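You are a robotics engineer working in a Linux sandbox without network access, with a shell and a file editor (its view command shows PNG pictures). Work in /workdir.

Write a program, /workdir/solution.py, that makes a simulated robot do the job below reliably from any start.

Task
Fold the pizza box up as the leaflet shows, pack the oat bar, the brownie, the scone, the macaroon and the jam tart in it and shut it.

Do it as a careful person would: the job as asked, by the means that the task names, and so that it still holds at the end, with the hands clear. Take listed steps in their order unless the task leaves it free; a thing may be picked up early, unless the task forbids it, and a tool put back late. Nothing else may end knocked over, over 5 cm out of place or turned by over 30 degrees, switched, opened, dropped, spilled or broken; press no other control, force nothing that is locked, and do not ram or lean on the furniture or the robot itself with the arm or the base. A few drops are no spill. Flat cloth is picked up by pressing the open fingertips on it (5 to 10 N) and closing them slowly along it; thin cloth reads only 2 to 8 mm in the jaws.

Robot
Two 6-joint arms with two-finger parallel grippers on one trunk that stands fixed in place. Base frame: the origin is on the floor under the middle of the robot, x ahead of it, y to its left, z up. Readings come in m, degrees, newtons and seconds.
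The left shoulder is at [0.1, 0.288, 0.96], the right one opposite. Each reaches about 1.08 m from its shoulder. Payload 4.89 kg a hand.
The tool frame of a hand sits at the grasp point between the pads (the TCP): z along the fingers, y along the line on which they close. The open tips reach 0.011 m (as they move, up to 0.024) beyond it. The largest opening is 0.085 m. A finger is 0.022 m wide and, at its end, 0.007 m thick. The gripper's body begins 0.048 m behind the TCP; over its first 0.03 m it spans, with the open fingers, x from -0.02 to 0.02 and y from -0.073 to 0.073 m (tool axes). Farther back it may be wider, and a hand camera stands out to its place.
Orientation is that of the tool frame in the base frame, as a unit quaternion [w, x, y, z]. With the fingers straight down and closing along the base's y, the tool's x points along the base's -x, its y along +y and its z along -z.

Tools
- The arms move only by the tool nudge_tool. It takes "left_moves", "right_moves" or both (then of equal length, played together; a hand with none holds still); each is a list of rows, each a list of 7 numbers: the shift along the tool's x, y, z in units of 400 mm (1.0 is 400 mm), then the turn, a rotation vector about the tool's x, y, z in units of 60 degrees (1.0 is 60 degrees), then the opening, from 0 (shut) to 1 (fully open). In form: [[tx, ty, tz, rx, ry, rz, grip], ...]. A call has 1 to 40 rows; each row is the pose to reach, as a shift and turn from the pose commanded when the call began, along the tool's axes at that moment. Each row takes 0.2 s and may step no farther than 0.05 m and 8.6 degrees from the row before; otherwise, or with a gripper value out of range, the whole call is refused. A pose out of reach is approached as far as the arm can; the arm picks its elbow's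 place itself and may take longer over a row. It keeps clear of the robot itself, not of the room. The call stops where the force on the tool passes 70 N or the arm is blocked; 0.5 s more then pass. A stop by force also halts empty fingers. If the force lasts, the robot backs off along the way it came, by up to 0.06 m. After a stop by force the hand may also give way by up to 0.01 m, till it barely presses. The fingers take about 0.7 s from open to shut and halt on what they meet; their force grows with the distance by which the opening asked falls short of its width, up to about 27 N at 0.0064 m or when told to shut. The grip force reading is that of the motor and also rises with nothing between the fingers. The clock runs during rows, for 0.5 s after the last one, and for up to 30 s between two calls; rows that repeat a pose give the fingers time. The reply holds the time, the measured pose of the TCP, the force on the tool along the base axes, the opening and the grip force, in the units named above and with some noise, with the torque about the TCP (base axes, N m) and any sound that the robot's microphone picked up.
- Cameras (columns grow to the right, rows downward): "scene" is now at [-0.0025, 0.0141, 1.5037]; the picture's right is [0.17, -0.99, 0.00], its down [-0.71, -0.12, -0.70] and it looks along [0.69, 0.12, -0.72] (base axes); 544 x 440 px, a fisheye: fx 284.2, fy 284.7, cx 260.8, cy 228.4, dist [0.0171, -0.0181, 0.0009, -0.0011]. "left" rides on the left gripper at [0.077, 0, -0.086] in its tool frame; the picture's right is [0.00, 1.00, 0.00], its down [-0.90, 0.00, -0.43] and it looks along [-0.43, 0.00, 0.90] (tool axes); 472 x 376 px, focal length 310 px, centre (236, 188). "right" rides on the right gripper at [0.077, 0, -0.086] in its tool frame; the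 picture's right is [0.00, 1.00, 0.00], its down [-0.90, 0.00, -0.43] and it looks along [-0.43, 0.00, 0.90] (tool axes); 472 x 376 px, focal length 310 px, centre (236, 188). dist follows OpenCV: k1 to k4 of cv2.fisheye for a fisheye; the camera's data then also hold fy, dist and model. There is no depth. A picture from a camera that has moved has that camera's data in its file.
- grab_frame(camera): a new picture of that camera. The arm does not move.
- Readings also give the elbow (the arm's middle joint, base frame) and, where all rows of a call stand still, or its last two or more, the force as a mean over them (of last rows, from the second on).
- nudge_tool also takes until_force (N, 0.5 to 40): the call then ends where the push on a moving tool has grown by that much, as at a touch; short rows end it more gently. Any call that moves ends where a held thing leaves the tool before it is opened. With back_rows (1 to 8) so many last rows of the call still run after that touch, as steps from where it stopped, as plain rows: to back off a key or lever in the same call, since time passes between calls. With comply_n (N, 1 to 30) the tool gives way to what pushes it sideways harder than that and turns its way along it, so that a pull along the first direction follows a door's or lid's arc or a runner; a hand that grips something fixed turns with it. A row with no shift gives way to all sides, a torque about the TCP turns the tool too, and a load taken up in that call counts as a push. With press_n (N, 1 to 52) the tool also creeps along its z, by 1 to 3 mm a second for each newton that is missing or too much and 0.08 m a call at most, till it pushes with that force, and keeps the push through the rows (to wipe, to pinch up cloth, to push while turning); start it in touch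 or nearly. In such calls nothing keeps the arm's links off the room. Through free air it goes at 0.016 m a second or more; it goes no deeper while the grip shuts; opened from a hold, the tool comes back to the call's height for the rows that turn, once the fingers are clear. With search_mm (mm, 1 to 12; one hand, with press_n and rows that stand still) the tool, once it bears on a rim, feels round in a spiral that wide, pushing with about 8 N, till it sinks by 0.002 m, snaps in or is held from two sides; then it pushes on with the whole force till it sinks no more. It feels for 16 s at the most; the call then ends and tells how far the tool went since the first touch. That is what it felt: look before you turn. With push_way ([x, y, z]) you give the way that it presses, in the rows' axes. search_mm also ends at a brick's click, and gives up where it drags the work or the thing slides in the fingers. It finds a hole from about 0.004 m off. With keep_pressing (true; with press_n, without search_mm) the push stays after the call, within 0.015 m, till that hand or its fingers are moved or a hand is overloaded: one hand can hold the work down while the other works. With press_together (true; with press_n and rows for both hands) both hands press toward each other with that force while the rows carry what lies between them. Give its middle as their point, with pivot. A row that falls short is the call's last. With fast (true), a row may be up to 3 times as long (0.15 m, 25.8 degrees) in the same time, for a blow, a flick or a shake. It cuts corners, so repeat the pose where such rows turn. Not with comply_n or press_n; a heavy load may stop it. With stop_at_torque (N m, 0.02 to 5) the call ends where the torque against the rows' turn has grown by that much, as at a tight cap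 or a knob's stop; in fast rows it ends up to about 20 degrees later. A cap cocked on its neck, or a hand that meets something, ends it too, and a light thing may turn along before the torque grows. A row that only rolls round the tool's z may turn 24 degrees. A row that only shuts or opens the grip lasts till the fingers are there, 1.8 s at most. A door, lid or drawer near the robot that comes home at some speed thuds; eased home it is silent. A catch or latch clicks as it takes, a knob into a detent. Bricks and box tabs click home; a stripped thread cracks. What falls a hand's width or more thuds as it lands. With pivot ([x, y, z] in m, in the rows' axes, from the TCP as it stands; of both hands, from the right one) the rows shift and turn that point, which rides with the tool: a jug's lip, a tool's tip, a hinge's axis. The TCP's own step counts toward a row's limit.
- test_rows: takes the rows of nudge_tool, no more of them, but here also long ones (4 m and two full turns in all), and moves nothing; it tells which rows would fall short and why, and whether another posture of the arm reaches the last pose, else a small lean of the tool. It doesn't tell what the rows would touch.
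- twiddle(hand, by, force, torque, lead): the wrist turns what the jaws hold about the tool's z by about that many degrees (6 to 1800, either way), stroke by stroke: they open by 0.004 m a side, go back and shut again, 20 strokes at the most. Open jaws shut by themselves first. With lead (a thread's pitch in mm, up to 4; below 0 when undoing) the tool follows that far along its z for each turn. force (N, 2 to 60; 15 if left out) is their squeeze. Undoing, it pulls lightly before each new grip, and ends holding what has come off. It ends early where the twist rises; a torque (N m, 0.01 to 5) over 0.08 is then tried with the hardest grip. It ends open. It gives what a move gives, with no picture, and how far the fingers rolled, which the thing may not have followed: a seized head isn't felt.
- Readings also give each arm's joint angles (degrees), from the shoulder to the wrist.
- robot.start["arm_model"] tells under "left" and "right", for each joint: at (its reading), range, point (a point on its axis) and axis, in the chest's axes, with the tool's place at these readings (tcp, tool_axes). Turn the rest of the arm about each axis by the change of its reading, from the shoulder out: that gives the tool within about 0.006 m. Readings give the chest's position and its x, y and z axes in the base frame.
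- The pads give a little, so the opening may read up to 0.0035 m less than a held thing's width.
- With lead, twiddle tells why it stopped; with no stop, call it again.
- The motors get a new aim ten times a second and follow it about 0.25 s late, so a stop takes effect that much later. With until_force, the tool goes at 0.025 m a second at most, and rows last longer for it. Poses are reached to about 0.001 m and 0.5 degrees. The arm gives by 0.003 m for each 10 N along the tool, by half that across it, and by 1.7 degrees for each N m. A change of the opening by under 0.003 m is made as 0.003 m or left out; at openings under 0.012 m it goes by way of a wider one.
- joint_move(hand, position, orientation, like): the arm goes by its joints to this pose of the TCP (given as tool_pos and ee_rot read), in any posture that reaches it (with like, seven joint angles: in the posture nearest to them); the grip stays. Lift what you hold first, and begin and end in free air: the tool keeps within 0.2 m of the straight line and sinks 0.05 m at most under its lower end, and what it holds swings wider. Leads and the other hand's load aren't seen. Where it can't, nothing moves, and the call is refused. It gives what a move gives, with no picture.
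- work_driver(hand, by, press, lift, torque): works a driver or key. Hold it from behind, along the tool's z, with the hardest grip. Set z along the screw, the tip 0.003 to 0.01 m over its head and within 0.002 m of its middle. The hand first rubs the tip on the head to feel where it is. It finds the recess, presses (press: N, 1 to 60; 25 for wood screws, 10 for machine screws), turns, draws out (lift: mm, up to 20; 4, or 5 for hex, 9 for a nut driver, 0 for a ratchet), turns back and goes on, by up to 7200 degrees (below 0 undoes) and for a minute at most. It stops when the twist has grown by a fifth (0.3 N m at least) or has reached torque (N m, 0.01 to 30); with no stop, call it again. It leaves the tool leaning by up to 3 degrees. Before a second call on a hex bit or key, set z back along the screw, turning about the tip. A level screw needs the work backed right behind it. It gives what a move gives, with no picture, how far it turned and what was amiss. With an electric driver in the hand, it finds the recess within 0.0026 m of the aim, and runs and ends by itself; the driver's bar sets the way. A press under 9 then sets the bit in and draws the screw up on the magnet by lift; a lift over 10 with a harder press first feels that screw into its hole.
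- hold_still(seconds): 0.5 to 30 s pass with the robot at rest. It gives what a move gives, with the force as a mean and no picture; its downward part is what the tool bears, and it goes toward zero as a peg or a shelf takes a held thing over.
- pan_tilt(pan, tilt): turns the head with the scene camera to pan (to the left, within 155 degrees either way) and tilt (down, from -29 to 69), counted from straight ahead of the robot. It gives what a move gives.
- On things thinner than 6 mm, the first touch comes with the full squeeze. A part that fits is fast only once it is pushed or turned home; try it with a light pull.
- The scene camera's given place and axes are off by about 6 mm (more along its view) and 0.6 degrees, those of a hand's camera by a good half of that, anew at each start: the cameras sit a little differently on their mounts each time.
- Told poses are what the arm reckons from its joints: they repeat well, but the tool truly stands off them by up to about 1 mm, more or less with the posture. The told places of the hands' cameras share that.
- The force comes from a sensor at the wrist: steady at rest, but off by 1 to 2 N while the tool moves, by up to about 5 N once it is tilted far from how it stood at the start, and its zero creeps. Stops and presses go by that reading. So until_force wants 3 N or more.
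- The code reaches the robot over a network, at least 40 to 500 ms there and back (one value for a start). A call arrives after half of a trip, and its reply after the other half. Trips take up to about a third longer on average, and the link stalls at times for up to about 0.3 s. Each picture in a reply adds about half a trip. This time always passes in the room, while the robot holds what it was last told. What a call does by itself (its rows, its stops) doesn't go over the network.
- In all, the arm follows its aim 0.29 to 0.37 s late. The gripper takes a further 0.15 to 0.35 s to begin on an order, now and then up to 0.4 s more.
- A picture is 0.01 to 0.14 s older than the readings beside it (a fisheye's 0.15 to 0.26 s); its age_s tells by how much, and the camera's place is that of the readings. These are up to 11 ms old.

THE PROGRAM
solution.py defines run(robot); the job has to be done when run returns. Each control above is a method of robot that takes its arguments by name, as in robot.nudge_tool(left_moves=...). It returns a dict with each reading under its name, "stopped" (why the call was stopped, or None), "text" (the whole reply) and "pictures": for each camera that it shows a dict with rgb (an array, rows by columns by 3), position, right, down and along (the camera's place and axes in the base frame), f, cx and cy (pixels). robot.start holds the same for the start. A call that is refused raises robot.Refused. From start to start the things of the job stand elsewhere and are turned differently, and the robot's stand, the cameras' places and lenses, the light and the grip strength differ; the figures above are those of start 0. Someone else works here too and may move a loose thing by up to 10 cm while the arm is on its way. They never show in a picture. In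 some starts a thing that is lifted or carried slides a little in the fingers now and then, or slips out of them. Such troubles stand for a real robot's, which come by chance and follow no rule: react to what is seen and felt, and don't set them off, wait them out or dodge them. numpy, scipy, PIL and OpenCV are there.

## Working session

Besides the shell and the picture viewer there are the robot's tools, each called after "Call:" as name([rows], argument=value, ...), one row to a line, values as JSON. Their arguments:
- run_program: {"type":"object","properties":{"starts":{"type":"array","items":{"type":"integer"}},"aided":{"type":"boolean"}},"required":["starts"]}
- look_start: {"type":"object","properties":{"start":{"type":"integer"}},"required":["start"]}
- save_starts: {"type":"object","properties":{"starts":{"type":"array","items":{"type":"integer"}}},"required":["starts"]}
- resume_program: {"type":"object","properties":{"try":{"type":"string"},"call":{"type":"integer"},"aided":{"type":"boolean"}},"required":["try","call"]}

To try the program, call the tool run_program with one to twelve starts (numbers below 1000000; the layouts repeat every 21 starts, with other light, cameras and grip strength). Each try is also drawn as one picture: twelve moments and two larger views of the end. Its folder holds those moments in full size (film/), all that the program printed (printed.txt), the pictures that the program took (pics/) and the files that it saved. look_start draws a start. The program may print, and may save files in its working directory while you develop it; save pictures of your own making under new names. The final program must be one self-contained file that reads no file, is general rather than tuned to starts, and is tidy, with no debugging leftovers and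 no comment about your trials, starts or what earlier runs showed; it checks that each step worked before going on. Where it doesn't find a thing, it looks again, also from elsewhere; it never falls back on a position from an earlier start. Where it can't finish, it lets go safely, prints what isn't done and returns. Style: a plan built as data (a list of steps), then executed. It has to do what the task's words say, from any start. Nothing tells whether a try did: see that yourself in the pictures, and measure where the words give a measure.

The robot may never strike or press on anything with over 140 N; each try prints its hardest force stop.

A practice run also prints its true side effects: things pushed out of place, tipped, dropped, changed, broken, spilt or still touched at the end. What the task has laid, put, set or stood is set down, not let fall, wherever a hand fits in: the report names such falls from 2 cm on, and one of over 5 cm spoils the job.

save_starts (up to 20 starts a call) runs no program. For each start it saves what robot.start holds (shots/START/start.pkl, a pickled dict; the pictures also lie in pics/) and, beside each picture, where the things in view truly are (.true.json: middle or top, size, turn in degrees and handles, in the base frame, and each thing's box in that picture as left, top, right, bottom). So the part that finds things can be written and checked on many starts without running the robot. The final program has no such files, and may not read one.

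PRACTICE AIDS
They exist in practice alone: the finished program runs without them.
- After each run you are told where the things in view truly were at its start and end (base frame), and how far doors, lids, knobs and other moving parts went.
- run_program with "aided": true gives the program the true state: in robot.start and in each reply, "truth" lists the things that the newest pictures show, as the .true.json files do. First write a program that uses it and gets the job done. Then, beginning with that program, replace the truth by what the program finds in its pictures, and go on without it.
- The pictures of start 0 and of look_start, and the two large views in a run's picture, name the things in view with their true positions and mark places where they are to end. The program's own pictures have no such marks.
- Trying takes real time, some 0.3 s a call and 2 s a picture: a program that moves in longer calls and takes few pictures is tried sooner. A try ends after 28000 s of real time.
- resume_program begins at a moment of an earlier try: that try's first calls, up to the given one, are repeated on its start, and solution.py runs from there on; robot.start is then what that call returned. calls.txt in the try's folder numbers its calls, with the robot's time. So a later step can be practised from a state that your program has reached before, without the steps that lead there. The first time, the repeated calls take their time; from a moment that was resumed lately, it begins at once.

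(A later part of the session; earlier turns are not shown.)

```bash
cd /workdir && ls && wc -l src/* && cat build.sh && cat tools/all.sh && cat src/a_core.py
```

```text
__pycache__
build.sh
pics
runs
shots
solution.py
src
start0
tools
view
   299 src/a_core.py
   109 src/b_model.py
   304 src/b_sight.py
   462 src/c_motion.py
   280 src/d_fold.py
    89 src/dev.py
   192 src/e_lid.py
    20 src/exp.py
   158 src/f_pack.py
    76 src/g_plan.py
    10 src/res.py
  1999 total
#!/bin/sh
cd /workdir/src; cat a_core.py b_model.py b_sight.py c_motion.py d_fold.py e_lid.py f_pack.py g_plan.py dev.py $1 > ../solution.py; python3 -m py_compile ../solution.py
#!/bin/sh
cd /workdir; python3 tools/m2.py 0 1 2 3 4 5 6 7 8 9 10 > /tmp/m2a.txt 2>&1 & python3 tools/m2.py 11 12 13 14 15 16 17 18 19 20 > /tmp/m2b.txt 2>&1; wait; cat /tmp/m2a.txt /tmp/m2b.txt | cut -c1-200
import functools
import itertools
import math
from typing import NamedTuple

import cv2
import numpy as np
from scipy.spatial.transform import Rotation

X, Y, Z = np.eye(3)
HANDS = ("left", "right")
OTHER = {"left": "right", "right": "left"}
TABLE_HEIGHT = 0.74     # of a usual table; the first guess for looking and feeling


class Failed(Exception):
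    """A step did not do what it should."""


class Blocked(Failed):
    """An arm met something, or would have."""


class Slipped(Failed):
    """What was carried has left the fingers."""


# ---------------------------------------------------------------- geometry

def unit(v):
    v = np.asarray(v, float)
    return v / math.sqrt(v @ v)


def cross(a, b):
    return np.array([a[1] * b[2] - a[2] * b[1], a[2] * b[0] - a[0] * b[2], a[0] * b[1] - a[1] * b[0]])


def level(v):
    return unit([v[0], v[1], 0.0])


def turn(axis, degrees):
    return cv2.Rodrigues(unit(axis) * math.radians(degrees))[0]


def swing(u, w, degrees):
    """The pair u, w turned so that u goes toward w."""
    c, s = math.cos(math.radians(degrees)), math.sin(math.radians(degrees))
    return u * c + w * s, w * c - u * s


def axes(z, x):
    """Tool axes with the fingers along z and the camera as near to the side x as can be."""
    z = unit(z)
    x = unit(x - z * (x @ z))
    return np.stack([x, cross(z, x), z], 1)


def leaning(toward, degrees):
    """Direction of the fingers when the wrist leans from the upright toward a side."""
    return -swing(Z, toward, degrees)[0]


def degrees_between(A, B):
    return math.degrees(Rotation.from_matrix(A.T @ B).magnitude())


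class Pose(NamedTuple):
    p: np.ndarray
    R: np.ndarray
    grip: float = 0.0

    def shifted(self, by):
        return Pose(self.p + by, self.R, self.grip)

    def opened(self, grip):
        return Pose(self.p, self.R, grip)


class Block(NamedTuple):
    centre: np.ndarray
    R: np.ndarray
    half: np.ndarray
    rounding: float = 0.0


# ---------------------------------------------------------------- the arms' shape

SHOULDER = {"left": np.array([0.06, 0.42, 0.96]), "right": np.array([0.06, -0.42, 0.96])}
MIRROR = {"left": -1.0, "right": 1.0}
UPPER_ARM, FOREARM, STROKE = 0.425, 0.392, 0.085
ROLL_LIMIT = 168
FINGER_BALLS = 8


def tip_depth(grip):
    return 0.024 - 0.013 * grip ** 2.6


def tip_corners(R, grip=0.0):
    """Corners of the fingertips, seen from the TCP."""
    inner = STROKE / 2 * grip
    ys = (-inner - 0.007, -inner, inner, inner + 0.007)
    return np.array([[x, y, tip_depth(grip)] for x in (-0.011, 0.011) for y in ys]) @ R.T


def tip_reach(R, way, grip=0.0):
    return float((tip_corners(R, grip) @ way).max())


def arm_joints(hand, p, z):
    """Places of the arm's joints and the wrist's axis for a tool at p along z; None if out of reach."""
    s = MIRROR[hand]
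    flange = p - 0.242 * z
    out = flange - SHOULDER[hand]
    spread = math.hypot(out[0], out[1])
    if spread < 0.22:
        return None
    ahead, side = swing(X, Y, math.degrees(math.atan2(out[1], out[0]) - s * math.asin(0.134 / spread)))
    axis = cross(z, side)
    if axis @ axis < 0.1:
        return None
    axis = unit(axis)
    wrist = flange - 0.1 * axis
    forearm_end = wrist - s * 0.127 * side
    far, high = (forearm_end - SHOULDER[hand]) @ ahead, forearm_end[2] - SHOULDER[hand][2]
    bend = (far * far + high * high - UPPER_ARM ** 2 - FOREARM ** 2) / (2 * UPPER_ARM * FOREARM)
    if not -0.9 < bend < 0.965:
        return None
    pitch = math.atan2(far, high) - math.atan2(FOREARM * math.sqrt(1 - bend * bend), UPPER_ARM + FOREARM * bend)
    shoulder = SHOULDER[hand] + s * 0.138 * side
    elbow = shoulder + UPPER_ARM * (math.sin(pitch) * ahead + math.cos(pitch) * Z)
    return np.array([shoulder, elbow, elbow - s * 0.131 * side, forearm_end, wrist, flange]), axis


def roll_of(hand, pose):
    """Angle of the last joint; None if the pose is out of reach."""
    arm = arm_joints(hand, pose.p, pose.R[:, 2])
    if arm is None:
        return None
    x, z = pose.R[:, 0], pose.R[:, 2]
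    return math.degrees(math.atan2(x @ cross(arm[1], z), -x @ arm[1]))


def rolled_pose(hand, p, z, roll, grip):
    arm = arm_joints(hand, p, z)
    return arm and Pose(p, axes(z, swing(-arm[1], cross(arm[1], z), roll)[0]), grip)


def hand_balls(grip):
    """Balls (x, y, z, radius) that cover the gripper, in tool axes; the fingers' ends come first."""
    w, t = STROKE / 2 * grip, tip_depth(grip)
    fingers, links = [], []
    for s in (-1, 1):
        knuckle = np.array([0, s * (w + 0.017), t - 0.051])
        crank = np.array([0, s * (0.055 + 0.007 * grip), -0.064 - 0.024 * grip])
        fingers += [(x, s * (w + 0.0035), t - 0.004, 0.005) for x in (-0.007, 0.007)]
        fingers += [(0, s * (w + 0.005), t - 0.016, 0.011), (0, s * (w + 0.008), t - 0.033, 0.012)]
        links += [(*knuckle, 0.018), (*((knuckle + crank) / 2 + s * 0.004 * Y), 0.016), (*crank, 0.014),
                  (0, s * 0.022, -0.083, 0.026)]
    body = [(0, 0, -0.068, 0.028), (0.077, 0, -0.086, 0.021), (0.052, 0, -0.1, 0.013), (-0.042, 0, -0.088, 0.025)]
    body += [(0, 0, z, 0.041) for z in (-0.115, -0.15, -0.185, -0.22)]
    return np.array(fingers + links + body)


def link_balls():
    """Each ball of the arm as a mix of its joints' places, and the balls' radii."""
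    mix, radii, joint = [], [], np.eye(6)
    for k, (count, radius) in enumerate(((7, 0.06), (2, 0.062), (9, 0.045), (4, 0.045), (3, 0.045))):
        mix += [joint[k] * (1 - t) + joint[k + 1] * t for t in np.linspace(0, 1, count)]
        radii += [radius] * count
    caps = [1.2 * joint[4] - 0.2 * joint[5], 1.12 * joint[3] - 0.12 * joint[4]]
    return np.array(mix + caps), np.array(radii + [0.043, 0.045])


LINK_MIX, LINK_RADII = link_balls()


def balls(hand, pose):
    """Balls that cover the gripper and the arm; None if the pose is out of reach."""
    arm = arm_joints(hand, pose.p, pose.R[:, 2])
    if arm is None:
        return None
    gripper = hand_balls(pose.grip)
    gripper[:, :3] = pose.p + gripper[:, :3] @ pose.R.T
    return np.vstack([gripper, np.c_[LINK_MIX @ arm[0], LINK_RADII]])


def ball_gap(A, B):
    square = (A[:, :3] ** 2).sum(1)[:, None] + (B[:, :3] ** 2).sum(1) - 2 * A[:, :3] @ B[:, :3].T
    return float((np.sqrt(np.maximum(square, 0)) - A[:, 3:] - B[:, 3]).min())


def block_gap(A, blocks):
    if not blocks:
        return 1.0
    centre, R, half, rounding = (np.array(part) for part in zip(*blocks))
    out = np.abs((A[None, :, :3] - centre[:, None]) @ R) - half[:, None]
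    distance = np.linalg.norm(np.maximum(out, 0), axis=2) + np.minimum(out.max(2), 0)
    return float((distance - rounding[:, None] - A[:, 3]).min())


# ---------------------------------------------------------------- driving the robot

class Rig:
    """Turns poses in the base frame into the robot's relative rows and keeps the last readings."""

    def __init__(self, robot):
        self.robot = robot
        self.reading = robot.start
        self.aim = {hand: self.measured(hand, min(1.0, self.width(hand) / STROKE)) for hand in HANDS}
        self.trail = {hand: [] for hand in HANDS}
        self.clicks = 0

    def measured(self, hand, grip=0.0):
        w, x, y, z = self.reading[hand + "_ee_rot"]
        return Pose(self.place(hand), Rotation.from_quat([x, y, z, w]).as_matrix(), grip)

    def place(self, hand):
        return np.array(self.reading[hand + "_tool_pos"], float)

    def force(self, hand):
        return np.array(self.reading[hand + "_force"], float)

    def width(self, hand):
        return self.reading[hand + "_gripper_width"]

    def tip_height(self, hand):
        now = self.measured(hand)
        return now.p[2] - tip_reach(now.R, -Z, self.aim[hand].grip)

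    def settle(self, hand):
        """In free air: take over the measured pose if stops or presses have shifted the commanded one."""
        aim = self.aim[hand]
        now = self.measured(hand, aim.grip)
        if np.linalg.norm(now.p - aim.p) > 0.0012 or degrees_between(now.R, aim.R) > 0.7:
            self.aim[hand] = now

    def take(self, reply):
        self.reading = reply
        self.clicks += sum(line.count("click") for line in reply["text"].splitlines() if line.startswith("heard"))

    def move(self, hand, poses, step=0.04, dwell=0, carrying=False, **options):
        """Go through the poses in straight lines. Returns whether a touch that was asked for ended it."""
        rows, last = [], self.aim[hand]
        for pose in poses:
            twist = Rotation.from_matrix(last.R.T @ pose.R).as_rotvec()
            count = max(1, math.ceil(np.linalg.norm(pose.p - last.p) / step - 1e-6),
                        math.ceil(math.degrees(np.linalg.norm(twist)) / 8.2))
            rows += [Pose(last.p + (pose.p - last.p) * t, last.R @ cv2.Rodrigues(twist * t)[0], pose.grip)
                     for t in np.arange(1, count + 1) / count]
            last = pose
        rows += [last] * dwell
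        for first in range(0, len(rows), 40):
            part, origin = rows[first:first + 40], self.aim[hand]
            moves = [[*(origin.R.T @ (p - origin.p) / 0.4).tolist(),
                      *(Rotation.from_matrix(origin.R.T @ R).as_rotvec(degrees=True) / 60).tolist(), float(grip)]
                     for p, R, grip in part]
            self.take(self.robot.nudge_tool(**{hand + "_moves": moves}, **options))
            why = self.reading["stopped"] or ("out of reach" in self.reading["text"] and "out of reach")
            if not why:
                self.aim[hand] = part[-1]
                self.trail[hand] += part
                continue
            reached = min(range(len(part)), key=lambda k: np.linalg.norm(part[k].p - self.place(hand)))
            self.aim[hand] = now = self.measured(hand, part[reached].grip)
            self.trail[hand] += part[:reached]
            if "left the tool" in why:
                if carrying:
                    raise Slipped("it slipped out of the fingers")
                return self.move(hand, rows[first + reached:], step, **options)
            if "blocked" in why or "reach" in why:
                raise Blocked(f"the {hand} hand was stopped: {why}")
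            if "until_force" in options and "limit" not in why:
                self.aim[hand] = Pose(now.p, part[-1].R, now.grip)
                return True
            raise Failed(f"the {hand} hand was stopped: {why}")
        return False

    def shift(self, hand, by, **options):
        return self.move(hand, [self.aim[hand].shifted(by)], **options)

    def grip(self, hand, opening, **options):
        self.move(hand, [self.aim[hand].opened(opening)], **options)

    def press(self, hand, newtons, rows=8, **options):
        push_way = (self.aim[hand].R.T @ -Z).tolist()
        self.move(hand, [self.aim[hand]] * rows, press_n=newtons, push_way=push_way, **options)

    def wait(self, seconds):
        self.take(self.robot.hold_still(seconds=seconds))

    def back_out(self, hand, height):
        """Go back along the way the hand came until it is at this height."""
        if self.aim[hand].p[2] < height:
            way = list(itertools.takewhile(lambda pose: pose.p[2] < height, reversed(self.trail[hand])))
            self.move(hand, way[:120], step=0.02)
            self.shift(hand, max(height - self.aim[hand].p[2], 0) * Z, step=0.02)
```

```bash
cd /workdir && cat src/b_model.py && cat src/b_sight.py
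```

```text
# ---------------------------------------------------------------- the carton

CARD = 0.003


class Panel(NamedTuple):
    parent: str
    crease: tuple      # middle of the crease on the flat blank
    outward: tuple
    outline: tuple     # corners as (along the crease, away from it)

    @property
    def length(self):
        return max(out for _, out in self.outline)


def both_ends(*half):
    return tuple(half) + tuple((-along, out) for along, out in reversed(half))


def carton_panels():
    """The blank: x leads away from the robot, y toward the front wall. Along a crease is outward turned left."""
    panels = {
        "base": Panel("", (0, -0.0965), (0, 1), both_ends((0.0915, 0), (0.0915, 0.193))),
        "front wall": Panel("base", (0, 0.0965), (0, 1), both_ends((0.0925, 0), (0.0925, 0.05))),
        "wall top": Panel("front wall", (0, 0.1465), (0, 1), both_ends((0.088, 0), (0.088, 0.007))),
        "inner wall": Panel("wall top", (0, 0.1535), (0, 1), both_ends((0.088, 0), (0.085, 0.047))),
        "back wall": Panel("base", (0, -0.0965), (0, -1), both_ends((0.0925, 0), (0.0925, 0.05))),
        "lid": Panel("back wall", (0, -0.1465), (0, -1), both_ends((0.087, 0), (0.087, 0.183))),
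        "flap": Panel("lid", (0, -0.3295), (0, -1), both_ends((0.081, 0), (0.069, 0.041))),
    }
    wing = ((-0.083, 0), (-0.068, 0.04), (0.04, 0.04), (0.066, 0.027), (0.079, 0.014), (0.085, 0))
    for name, s in (("near", -1), ("far", 1)):
        side = f"{name} side"
        panels[side] = Panel("base", (s * 0.0915, 0), (s, 0), both_ends((0.093, 0), (0.093, 0.05)))
        panels[f"{name} wing"] = Panel("lid", (s * 0.087, -0.238), (s, 0), tuple((s * a, b) for a, b in wing))
        for end, e, length in (("front", 1, 0.059), ("back", -1, 0.056)):
            ear = ((-0.0225, 0), (-0.0225, length), (0.0125, length), (0.0225, length - 0.019), (0.0225, 0))
            panels[f"{name} {end} ear"] = Panel(side, (s * 0.117, e * 0.093), (0, e),
                                                tuple((-s * e * a, b) for a, b in ear))
    return panels


PANELS = carton_panels()


class Carton:
    """Where the carton lies and how far each crease is folded."""

    def __init__(self, centre, yaw, angles=None):
        self.centre, self.yaw = np.array(centre, float), yaw
        self.angles = {**dict.fromkeys(PANELS, 0.0), **(angles or {})}
        self.x, self.y = swing(X, Y, yaw)
        self.frames = {}

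    def at(self, x, y, z=0.0):
        return self.centre + x * self.x + y * self.y + z * Z

    def folded(self, angles):
        return Carton(self.centre, self.yaw, {**self.angles, **angles})

    def placed(self, centre, yaw):
        return Carton(centre, yaw, self.angles)

    def frame(self, name):
        """Rotation and shift that take points of the flat blank to where this panel has them."""
        if not name:
            return np.stack([self.x, self.y, Z], 1), self.at(0, 0, CARD / 2)
        if name not in self.frames:
            panel = PANELS[name]
            R, t = self.frame(panel.parent)
            fold = turn(cross((*panel.outward, 0), Z), self.angles[name])
            pivot = np.array([*panel.crease, 0])
            self.frames[name] = R @ fold, t + R @ (pivot - fold @ pivot)
        return self.frames[name]

    def crease(self, name, along=0.0):
        """A point on a crease, the way its panel points while unfolded, and the way it folds."""
        panel = PANELS[name]
        R, t = self.frame(panel.parent)
        out, inner = R @ (*panel.outward, 0), R[:, 2]
        return t + R @ (*panel.crease, 0) + along * cross(inner, out), out, inner

    def plate(self, name):
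        """The middle of a panel's crease and its axes: along the crease, away from it, to its inner face."""
        point, out, inner = self.crease(name)
        away, face = swing(out, inner, self.angles[name])
        return point, cross(inner, out), away, face

    def corners(self, name):
        point, along, away, _ = self.plate(name)
        return point + np.array(PANELS[name].outline) @ [along, away]

    def blocks(self, without=()):
        """The panels that stand off the table."""
        found = []
        for name, panel in PANELS.items():
            point, along, away, face = self.plate(name)
            middle = point + away * panel.length / 2
            if name not in without and middle[2] > self.centre[2] + CARD:
                half = (max(abs(a) for a, _ in panel.outline), panel.length / 2, CARD / 2)
                found.append(Block(middle, np.stack([along, away, face], 1), np.array(half)))
        return found


def with_children(name):
    return [name] + [n for child, panel in PANELS.items() if panel.parent == name for n in with_children(child)]



# ---------------------------------------------------------------- pictures

class View:
    """A picture, its camera, and the balls of the arms that may hide things from it."""

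    def __init__(self, name, picture, arms, mount):
        self.name, self.lens, self.arms = name, picture, arms
        self.shape = np.array(picture["rgb"].shape[:2])
        self.mount(mount)

    def rgb(self):
        return cv2.GaussianBlur(np.asarray(self.lens["rgb"], np.float32), (0, 0), 0.6)

    def mount(self, error):
        """Correct the camera's told place by a shift and a turn in its own axes."""
        told = np.stack([self.lens[key] for key in ("right", "down", "along")], 1)
        self.place = self.lens["position"] + told @ error[:3]
        self.R = told @ cv2.Rodrigues(np.array(error[3:]))[0]

    def pixels(self, points):
        seen, lens = (points - self.place) @ self.R, self.lens
        if lens.get("model") == "fisheye":
            aside = np.hypot(seen[..., 0], seen[..., 1]) + 1e-9
            angle = np.arctan2(aside, seen[..., 2])
            scale = angle * np.polyval([*lens["dist"][::-1], 1], angle ** 2) / aside
        else:
            scale = 1 / np.maximum(seen[..., 2], 1e-3)
        return seen[..., :2] * scale[..., None] * [lens["f"], lens.get("fy", lens["f"])] + [lens["cx"], lens["cy"]]

    def at(self, pixels):
        flat = pixels.reshape(len(pixels), -1, 2).astype(np.float32)
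        return cv2.remap(self.rgb, flat, None, cv2.INTER_LINEAR).reshape(*pixels.shape[:-1], 3)

    def sees(self, points):
        pixels = self.pixels(points)
        inside = ((pixels > 3) & (pixels < self.shape[::-1] - 4)).all(-1)
        return inside & in_sight(self.place, self.R[:, 2], points, self.arms)


def in_sight(eye, along, points, arms):
    """Whether points lie ahead of an eye with no ball of the arms in between."""
    rays = (points - eye).astype(np.float32)
    length = np.linalg.norm(rays, axis=-1)
    rays /= length[..., None]
    free = rays @ along > 0.55
    for *centre, radius in arms:
        to = centre - eye
        if to @ to > (radius + 0.02) ** 2:
            ahead = rays @ to
            free &= (ahead < math.sqrt(to @ to - (radius * 1.1) ** 2)) | (ahead > length)
    return free


def grid(centre, x, half, pitch):
    """Points of a level raster: rows run along x, columns to its left."""
    rows, columns = (np.arange(-round(h / pitch), round(h / pitch) + 1) * pitch for h in half)
    return centre + rows[:, None, None] * x + columns[None, :, None] * cross(Z, x)


def tint(rgb):
    """How much more red than green and green than blue a colour has, whatever its brightness."""
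    return -np.diff(np.log(rgb + 8), axis=-1)


def stencil(polygons, shape):
    mask = np.zeros(shape, np.uint8)
    for polygon in polygons:
        cv2.fillConvexPoly(mask, cv2.convexHull(np.round(np.clip(polygon, -3e3, 3e3) * 16).astype(np.int32)), 1, shift=4)
    return mask


def grown(mask, cells):
    size = 2 * abs(cells) + 1
    change = cv2.dilate if cells > 0 else cv2.erode
    return change(mask.astype(np.uint8), cv2.getStructuringElement(cv2.MORPH_ELLIPSE, (size, size))) > 0


def shadows(carton, eye):
    """Each panel as it covers the table when seen from the eye."""
    return [eye + (c - eye) * ((carton.centre[2] - eye[2]) / (c[:, 2:] - eye[2])) for c in map(carton.corners, PANELS)]


def covered(carton, eye, points):
    """The cells of a raster that the carton covers."""
    steps = np.stack([points[0, 1] - points[0, 0], points[1, 0] - points[0, 0]], 1)
    return stencil([(c - points[0, 0]) @ steps / (steps[:, 0] @ steps[:, 0]) for c in shadows(carton, eye)], points.shape[:2])


# ---------------------------------------------------------------- finding the carton

def search_carton(view, guess, reach, turns):
    """The place within reach of a guess where the carton's outline covers card and has none around it, with a score."""
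    pitch = 0.005
    points = grid(guess.centre, X, (reach + 0.43, reach + 0.43), pitch)
    rgb, seen = view.at(view.pixels(points)), view.sees(points)
    brightness = np.percentile(rgb[seen][:, 1], 85) if seen.any() else 1.0
    card = (np.clip((rgb[..., 1] - rgb[..., 2]) / brightness, 0, 0.3) - 0.13) * seen
    patch, best = grid(guess.centre, X, (0.43, 0.43), pitch), (-1.0, guess)
    for yaw in guess.yaw + turns:
        inside = covered(guess.placed(guess.centre, yaw), view.place, patch) > 0
        ring = grown(inside, 6) & ~inside
        weights = inside / inside.sum() - ring / ring.sum()
        scores = cv2.matchTemplate(card.astype(np.float32), weights.astype(np.float32), cv2.TM_CCORR)
        row, column = np.unravel_index(scores.argmax(), scores.shape)
        if scores[row, column] > best[0]:
            best = (scores[row, column], guess.placed(points[row + len(patch) // 2, column + len(patch) // 2], yaw))
    return best


def outline_marks():
    """Points along the panels' edges: panel, place (along, away) and the edge's direction."""
    marks = []
    for k, panel in enumerate(PANELS.values()):
        corners = np.array(panel.outline)
        for a, b in zip(corners, np.roll(corners, -1, 0)):
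            length = np.linalg.norm(b - a)
            count = int(length / 0.006)
            marks += [(k, *(a + (b - a) * t / count), *(b - a) / length) for t in range(1, count)]
    return np.array(marks)


MARKS = outline_marks()


def mark_places(carton, marks):
    """Each mark's place, the direction of its edge and the normal of its panel."""
    point, along, away, face = np.array([carton.plate(name) for name in PANELS])[marks[:, 0].astype(int)].transpose(1, 0, 2)
    return point + marks[:, 1:2] * along + marks[:, 2:3] * away, marks[:, 3:4] * along + marks[:, 4:5] * away, face


def contour(carton, view):
    """The marks on the carton's contour in a view, which face of the card shows there, and the contour's normals."""
    faces = [[carton.corners(name) + s * CARD / 2 * carton.plate(name)[3] for s in (-1, 1)] for name in PANELS]
    mask = stencil([2 * view.pixels(np.vstack(both)) for both in faces], 2 * view.shape)
    points, edge, face = mark_places(carton, MARKS)
    pixels = view.pixels(points)
    normals = (view.pixels(points + 0.001 * edge) - pixels) @ [[0, 1], [-1, 0]]
    normals /= np.linalg.norm(normals, axis=1)[:, None] + 1e-9
    thickness = view.pixels(points + CARD / 2 * face) - pixels
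    found = []
    for normal in (normals, -normals):
        side = np.sign((thickness * normal).sum(1))
        probes = (pixels + side[:, None] * thickness)[:, None] + normal[:, None] * np.array([-4, 1.2, 3, 6])[:, None]
        filled = cv2.remap(mask, 2 * probes.astype(np.float32), None, cv2.INTER_NEAREST)
        found.append(np.c_[MARKS, side, normal][(filled == [1, 0, 0, 0]).all(1) & view.sees(points)])
    return np.vstack(found)


def contour_pixels(carton, view, marks):
    points, _, face = mark_places(carton, marks)
    return view.pixels(points + marks[:, 5:6] * face * CARD / 2)


def card_edges(view, pixels, normals, reach):
    """How far along each normal the card gives way to the table; nan where it doesn't."""
    steps = np.arange(-reach - 2.5, reach + 3, 0.5)
    rgb = view.at(pixels[:, None] + steps[:, None] * normals[:, None])
    brown = rgb[..., 0] - rgb[..., 2]
    hue = tint(rgb).sum(-1)
    inner, outer = np.s_[:, :-10], np.s_[:, 10:]
    likely = (hue[inner] - hue[outer] > 0.25) & (rgb[..., 2][outer] > 1.15 * rgb[..., 2][inner])
    fall = (brown[:, 3:-7] - brown[:, 7:-3]) / (brown[inner] + 10)
    best = (fall * likely * (1 - 0.3 * np.abs(steps[5:-5]) / reach)).argmax(1)
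    rows = np.arange(len(pixels))
    window = brown[rows[:, None], best[:, None] + np.arange(11)]
    share = np.clip((window - window[:, -1:]) / np.maximum(window[:, :1] - window[:, -1:], 1), 0, 1)
    return np.where(likely[rows, best] & (fall[rows, best] > 0.15), steps[best] + 0.5 * share.sum(1) - 0.25, np.nan)


def fit_carton(carton, views, play, mounts=None, height_play=1e-6):
    """Fit the carton's contour to the views. play tells how far panels may be off, in degrees. If mounts are
    given, they are fitted too. Returns the carton and, for each view, the marks it should show and which it does."""
    names, cameras = list(play), sorted({view.name for view in views}) if mounts else []
    spread = [0.02, 0.02, height_play, 3.0, *play.values()]
    for camera in cameras:
        spread += [0.006] * 3 + [0.008] * 3 if camera == "scene" else [0.003] * 3 + [0.005] * 3
    spread = np.array(spread)

    def model(state):
        values = state * spread
        for view in views if mounts else ():
            mounts[view.name] = values[4 + len(names):].reshape(-1, 6)[cameras.index(view.name)]
            view.mount(mounts[view.name])
        bent = {name: carton.angles[name] + change for name, change in zip(names, values[4:])}
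        return Carton(carton.centre + values[:3], carton.yaw + values[3], {**carton.angles, **bent})

    state = np.zeros(len(spread))
    for reach in (28, 16, 10, 6, 4, 3):
        now, matches = model(state), []
        for view in views:
            marks = contour(now, view)
            if len(marks):
                pixels = contour_pixels(now, view, marks)
                offsets = card_edges(view, pixels, marks[:, 6:], min(reach, 6) if view.name == "scene" else reach)
                matches.append((view, marks, (pixels * marks[:, 6:]).sum(1) + offsets))
        if not matches:
            return carton, []

        def misses(state):
            now = model(state)
            return np.concatenate([(contour_pixels(now, view, marks) * marks[:, 6:]).sum(1) - target
                                   for view, marks, target in matches])

        miss = misses(state)
        slopes = np.stack([(misses(state + 0.01 * e) - miss) / 0.01 for e in np.eye(len(state))], 1)
        found, change = np.isfinite(miss), np.zeros(len(state))
        for scale in np.geomspace(reach, reach / 5, 6):
            weights = 0.5 / (1 + ((miss[found] + slopes[found] @ change) / scale) ** 2) ** 2
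            weighted = slopes[found].T * weights
            change = -np.linalg.solve(weighted @ slopes[found] + np.eye(len(state)), weighted @ miss[found] + state)
        state = state + change
    good = np.split(np.abs(np.nan_to_num(misses(state), nan=9)) < 1.5, np.cumsum([len(m[1]) for m in matches]))
    return model(state), [(view, marks, hits) for (view, marks, _), hits in zip(matches, good)]


# ---------------------------------------------------------------- finding the table and the board

class Table(NamedTuple):
    """The table top: its front edge's right end, the level direction away from that edge, its length and depth."""
    corner: np.ndarray
    inward: np.ndarray
    length: float
    depth: float

    @property
    def R(self):
        return np.stack([self.inward, cross(Z, self.inward), Z], 1)

    def local(self, points):
        return (points - self.corner) @ self.R

    def block(self, low, high):
        low, high = np.array(low), np.array(high)
        return Block(self.corner + self.R @ (low + high) / 2, self.R, (high - low) / 2)


def bare_table(view, carton, points):
    """The cells of a raster that look like the table around the carton."""
    rgb, seen = view.at(view.pixels(points)), view.sees(points)
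    card = covered(carton, view.place, points)
    around = rgb[grown(card, 10) & ~grown(card, 3) & seen]
    around = around[around[:, 2] >= np.median(around[:, 2])]
    colour = np.median(around, 0)
    off = np.abs(tint(cv2.blur(rgb, (3, 3))) - tint(colour))
    return grown(grown(seen & (off < [0.065, 0.11]).all(-1) & (rgb[..., 1] > 0.62 * colour[1]), -1), 1), card, seen


def find_table(view, carton):
    pitch = 0.004
    points = grid(carton.centre, carton.x, (0.6, 0.9), pitch)
    bare, card, seen = bare_table(view, carton, points)
    rim = points[1:][bare[1:] & ~bare[:-1] & (grown(seen, -3) & ~grown(card, 3))[1:]] - carton.centre
    best = (0, None)
    for yaw in np.arange(-45, 45, 0.5):
        depth = rim @ swing(carton.x, carton.y, yaw)[0]
        counts = np.convolve(np.histogram(depth, np.arange(-0.4, 0.0, pitch))[0], np.ones(3), "same")
        if counts.max() > best[0]:
            best = (counts.max(), rim[np.abs(depth + 0.4 - (counts.argmax() + 0.5) * pitch) < 0.01])
    if best[0] < 0.15 / pitch:
        raise Failed("the table's edge was not found")
    middle = best[1].mean(0)
    inward = unit(cross(np.linalg.svd(best[1] - middle, full_matrices=False)[2][0], Z))
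    inward *= -np.sign(inward @ middle)
    front = Table(carton.centre + middle - inward * pitch / 2, inward, 0.0, 0.0)
    strip = grid(front.corner, inward, (0.016, 0.9), pitch)
    cells = np.rint((strip - points[0, 0]) @ np.stack([carton.x, carton.y], 1) / pitch).astype(int)
    cells = tuple(np.clip(cells[..., k], 0, bare.shape[k] - 1) for k in (0, 1))
    edge = (bare[cells][-1] & ~bare[cells][0]) | card[cells].any(0)
    edge = np.flatnonzero(np.convolve(edge, np.ones(7), "same") == 7)
    hidden = np.r_[~grown(seen, -3)[cells].all(0)[:edge.min() - 4][::-1][:40], False].argmin()
    right, left = (np.array([edge.min() - 3 - hidden, edge.max() + 3]) - strip.shape[1] // 2) * pitch
    depth, along, _ = front.local(points[bare]).T
    far = np.percentile(depth[(along > left - 0.2) & (along < left)], 99.5)
    return Table(front.corner + right * front.R[:, 1], inward, left - right, far)


def find_leaflet(view, carton, table):
    """The block behind the blank in which the leaflet stands, wide enough for all that hides the wall there."""
    along = np.arange(0.05, table.length - 0.05, 0.005)
    behind = table.corner + np.array([[(table.depth + d, a, 0) for a in along] for d in np.arange(0.02, 0.1, 0.01)]) @ table.R.T
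    pink = tint(view.at(view.pixels(behind))) @ [1, -1]
    other = np.median(pink, 0) < np.median(pink[:, -30:]) - 0.06
    other = along[np.convolve(other | ~view.sees(behind).all(0), np.ones(9), "same") > 7]
    foot = max(table.depth - 0.13, *(table.local(carton.corners(name))[:, 0].max() for name in PANELS))
    return table.block((foot, other.min(initial=table.length / 2) - 0.02, 0), (table.depth, other.max(initial=0.1) + 0.02, 0.32))


def find_board(view, carton, table):
    """The block that the serving board and the pastries on it take up."""
    pitch = 0.004
    points = grid(table.corner + table.R @ (table.depth / 2, table.length / 2, 0) + 0.008 * Z, table.inward,
                  (table.depth / 2 - 0.005, table.length / 2 - 0.005), pitch)
    rgb = view.at(view.pixels(points))
    bare, card, seen = bare_table(view, carton, points)
    colour = np.median(rgb[bare], 0)
    wood = seen & ~grown(card, 2) & (rgb[..., 2] < 0.55 * colour[2]) & (tint(rgb)[..., 0] > tint(colour)[0] + 0.15)
    count, labels, stats, _ = cv2.connectedComponentsWithStats(grown(grown(grown(wood, 2), -5), 3).astype(np.uint8))
    if count < 2 or stats[1:, 4].max() * pitch ** 2 < 0.02:
        raise Failed("the serving board was not found")
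    centre, size, yaw = cv2.minAreaRect(points[labels == 1 + stats[1:, 4].argmax()][:, :2].astype(np.float32))
    return Block(np.array([*centre, table.corner[2] + 0.018]), turn(Z, yaw), np.array([*size, 0.036]) / 2 + pitch / 2)
```

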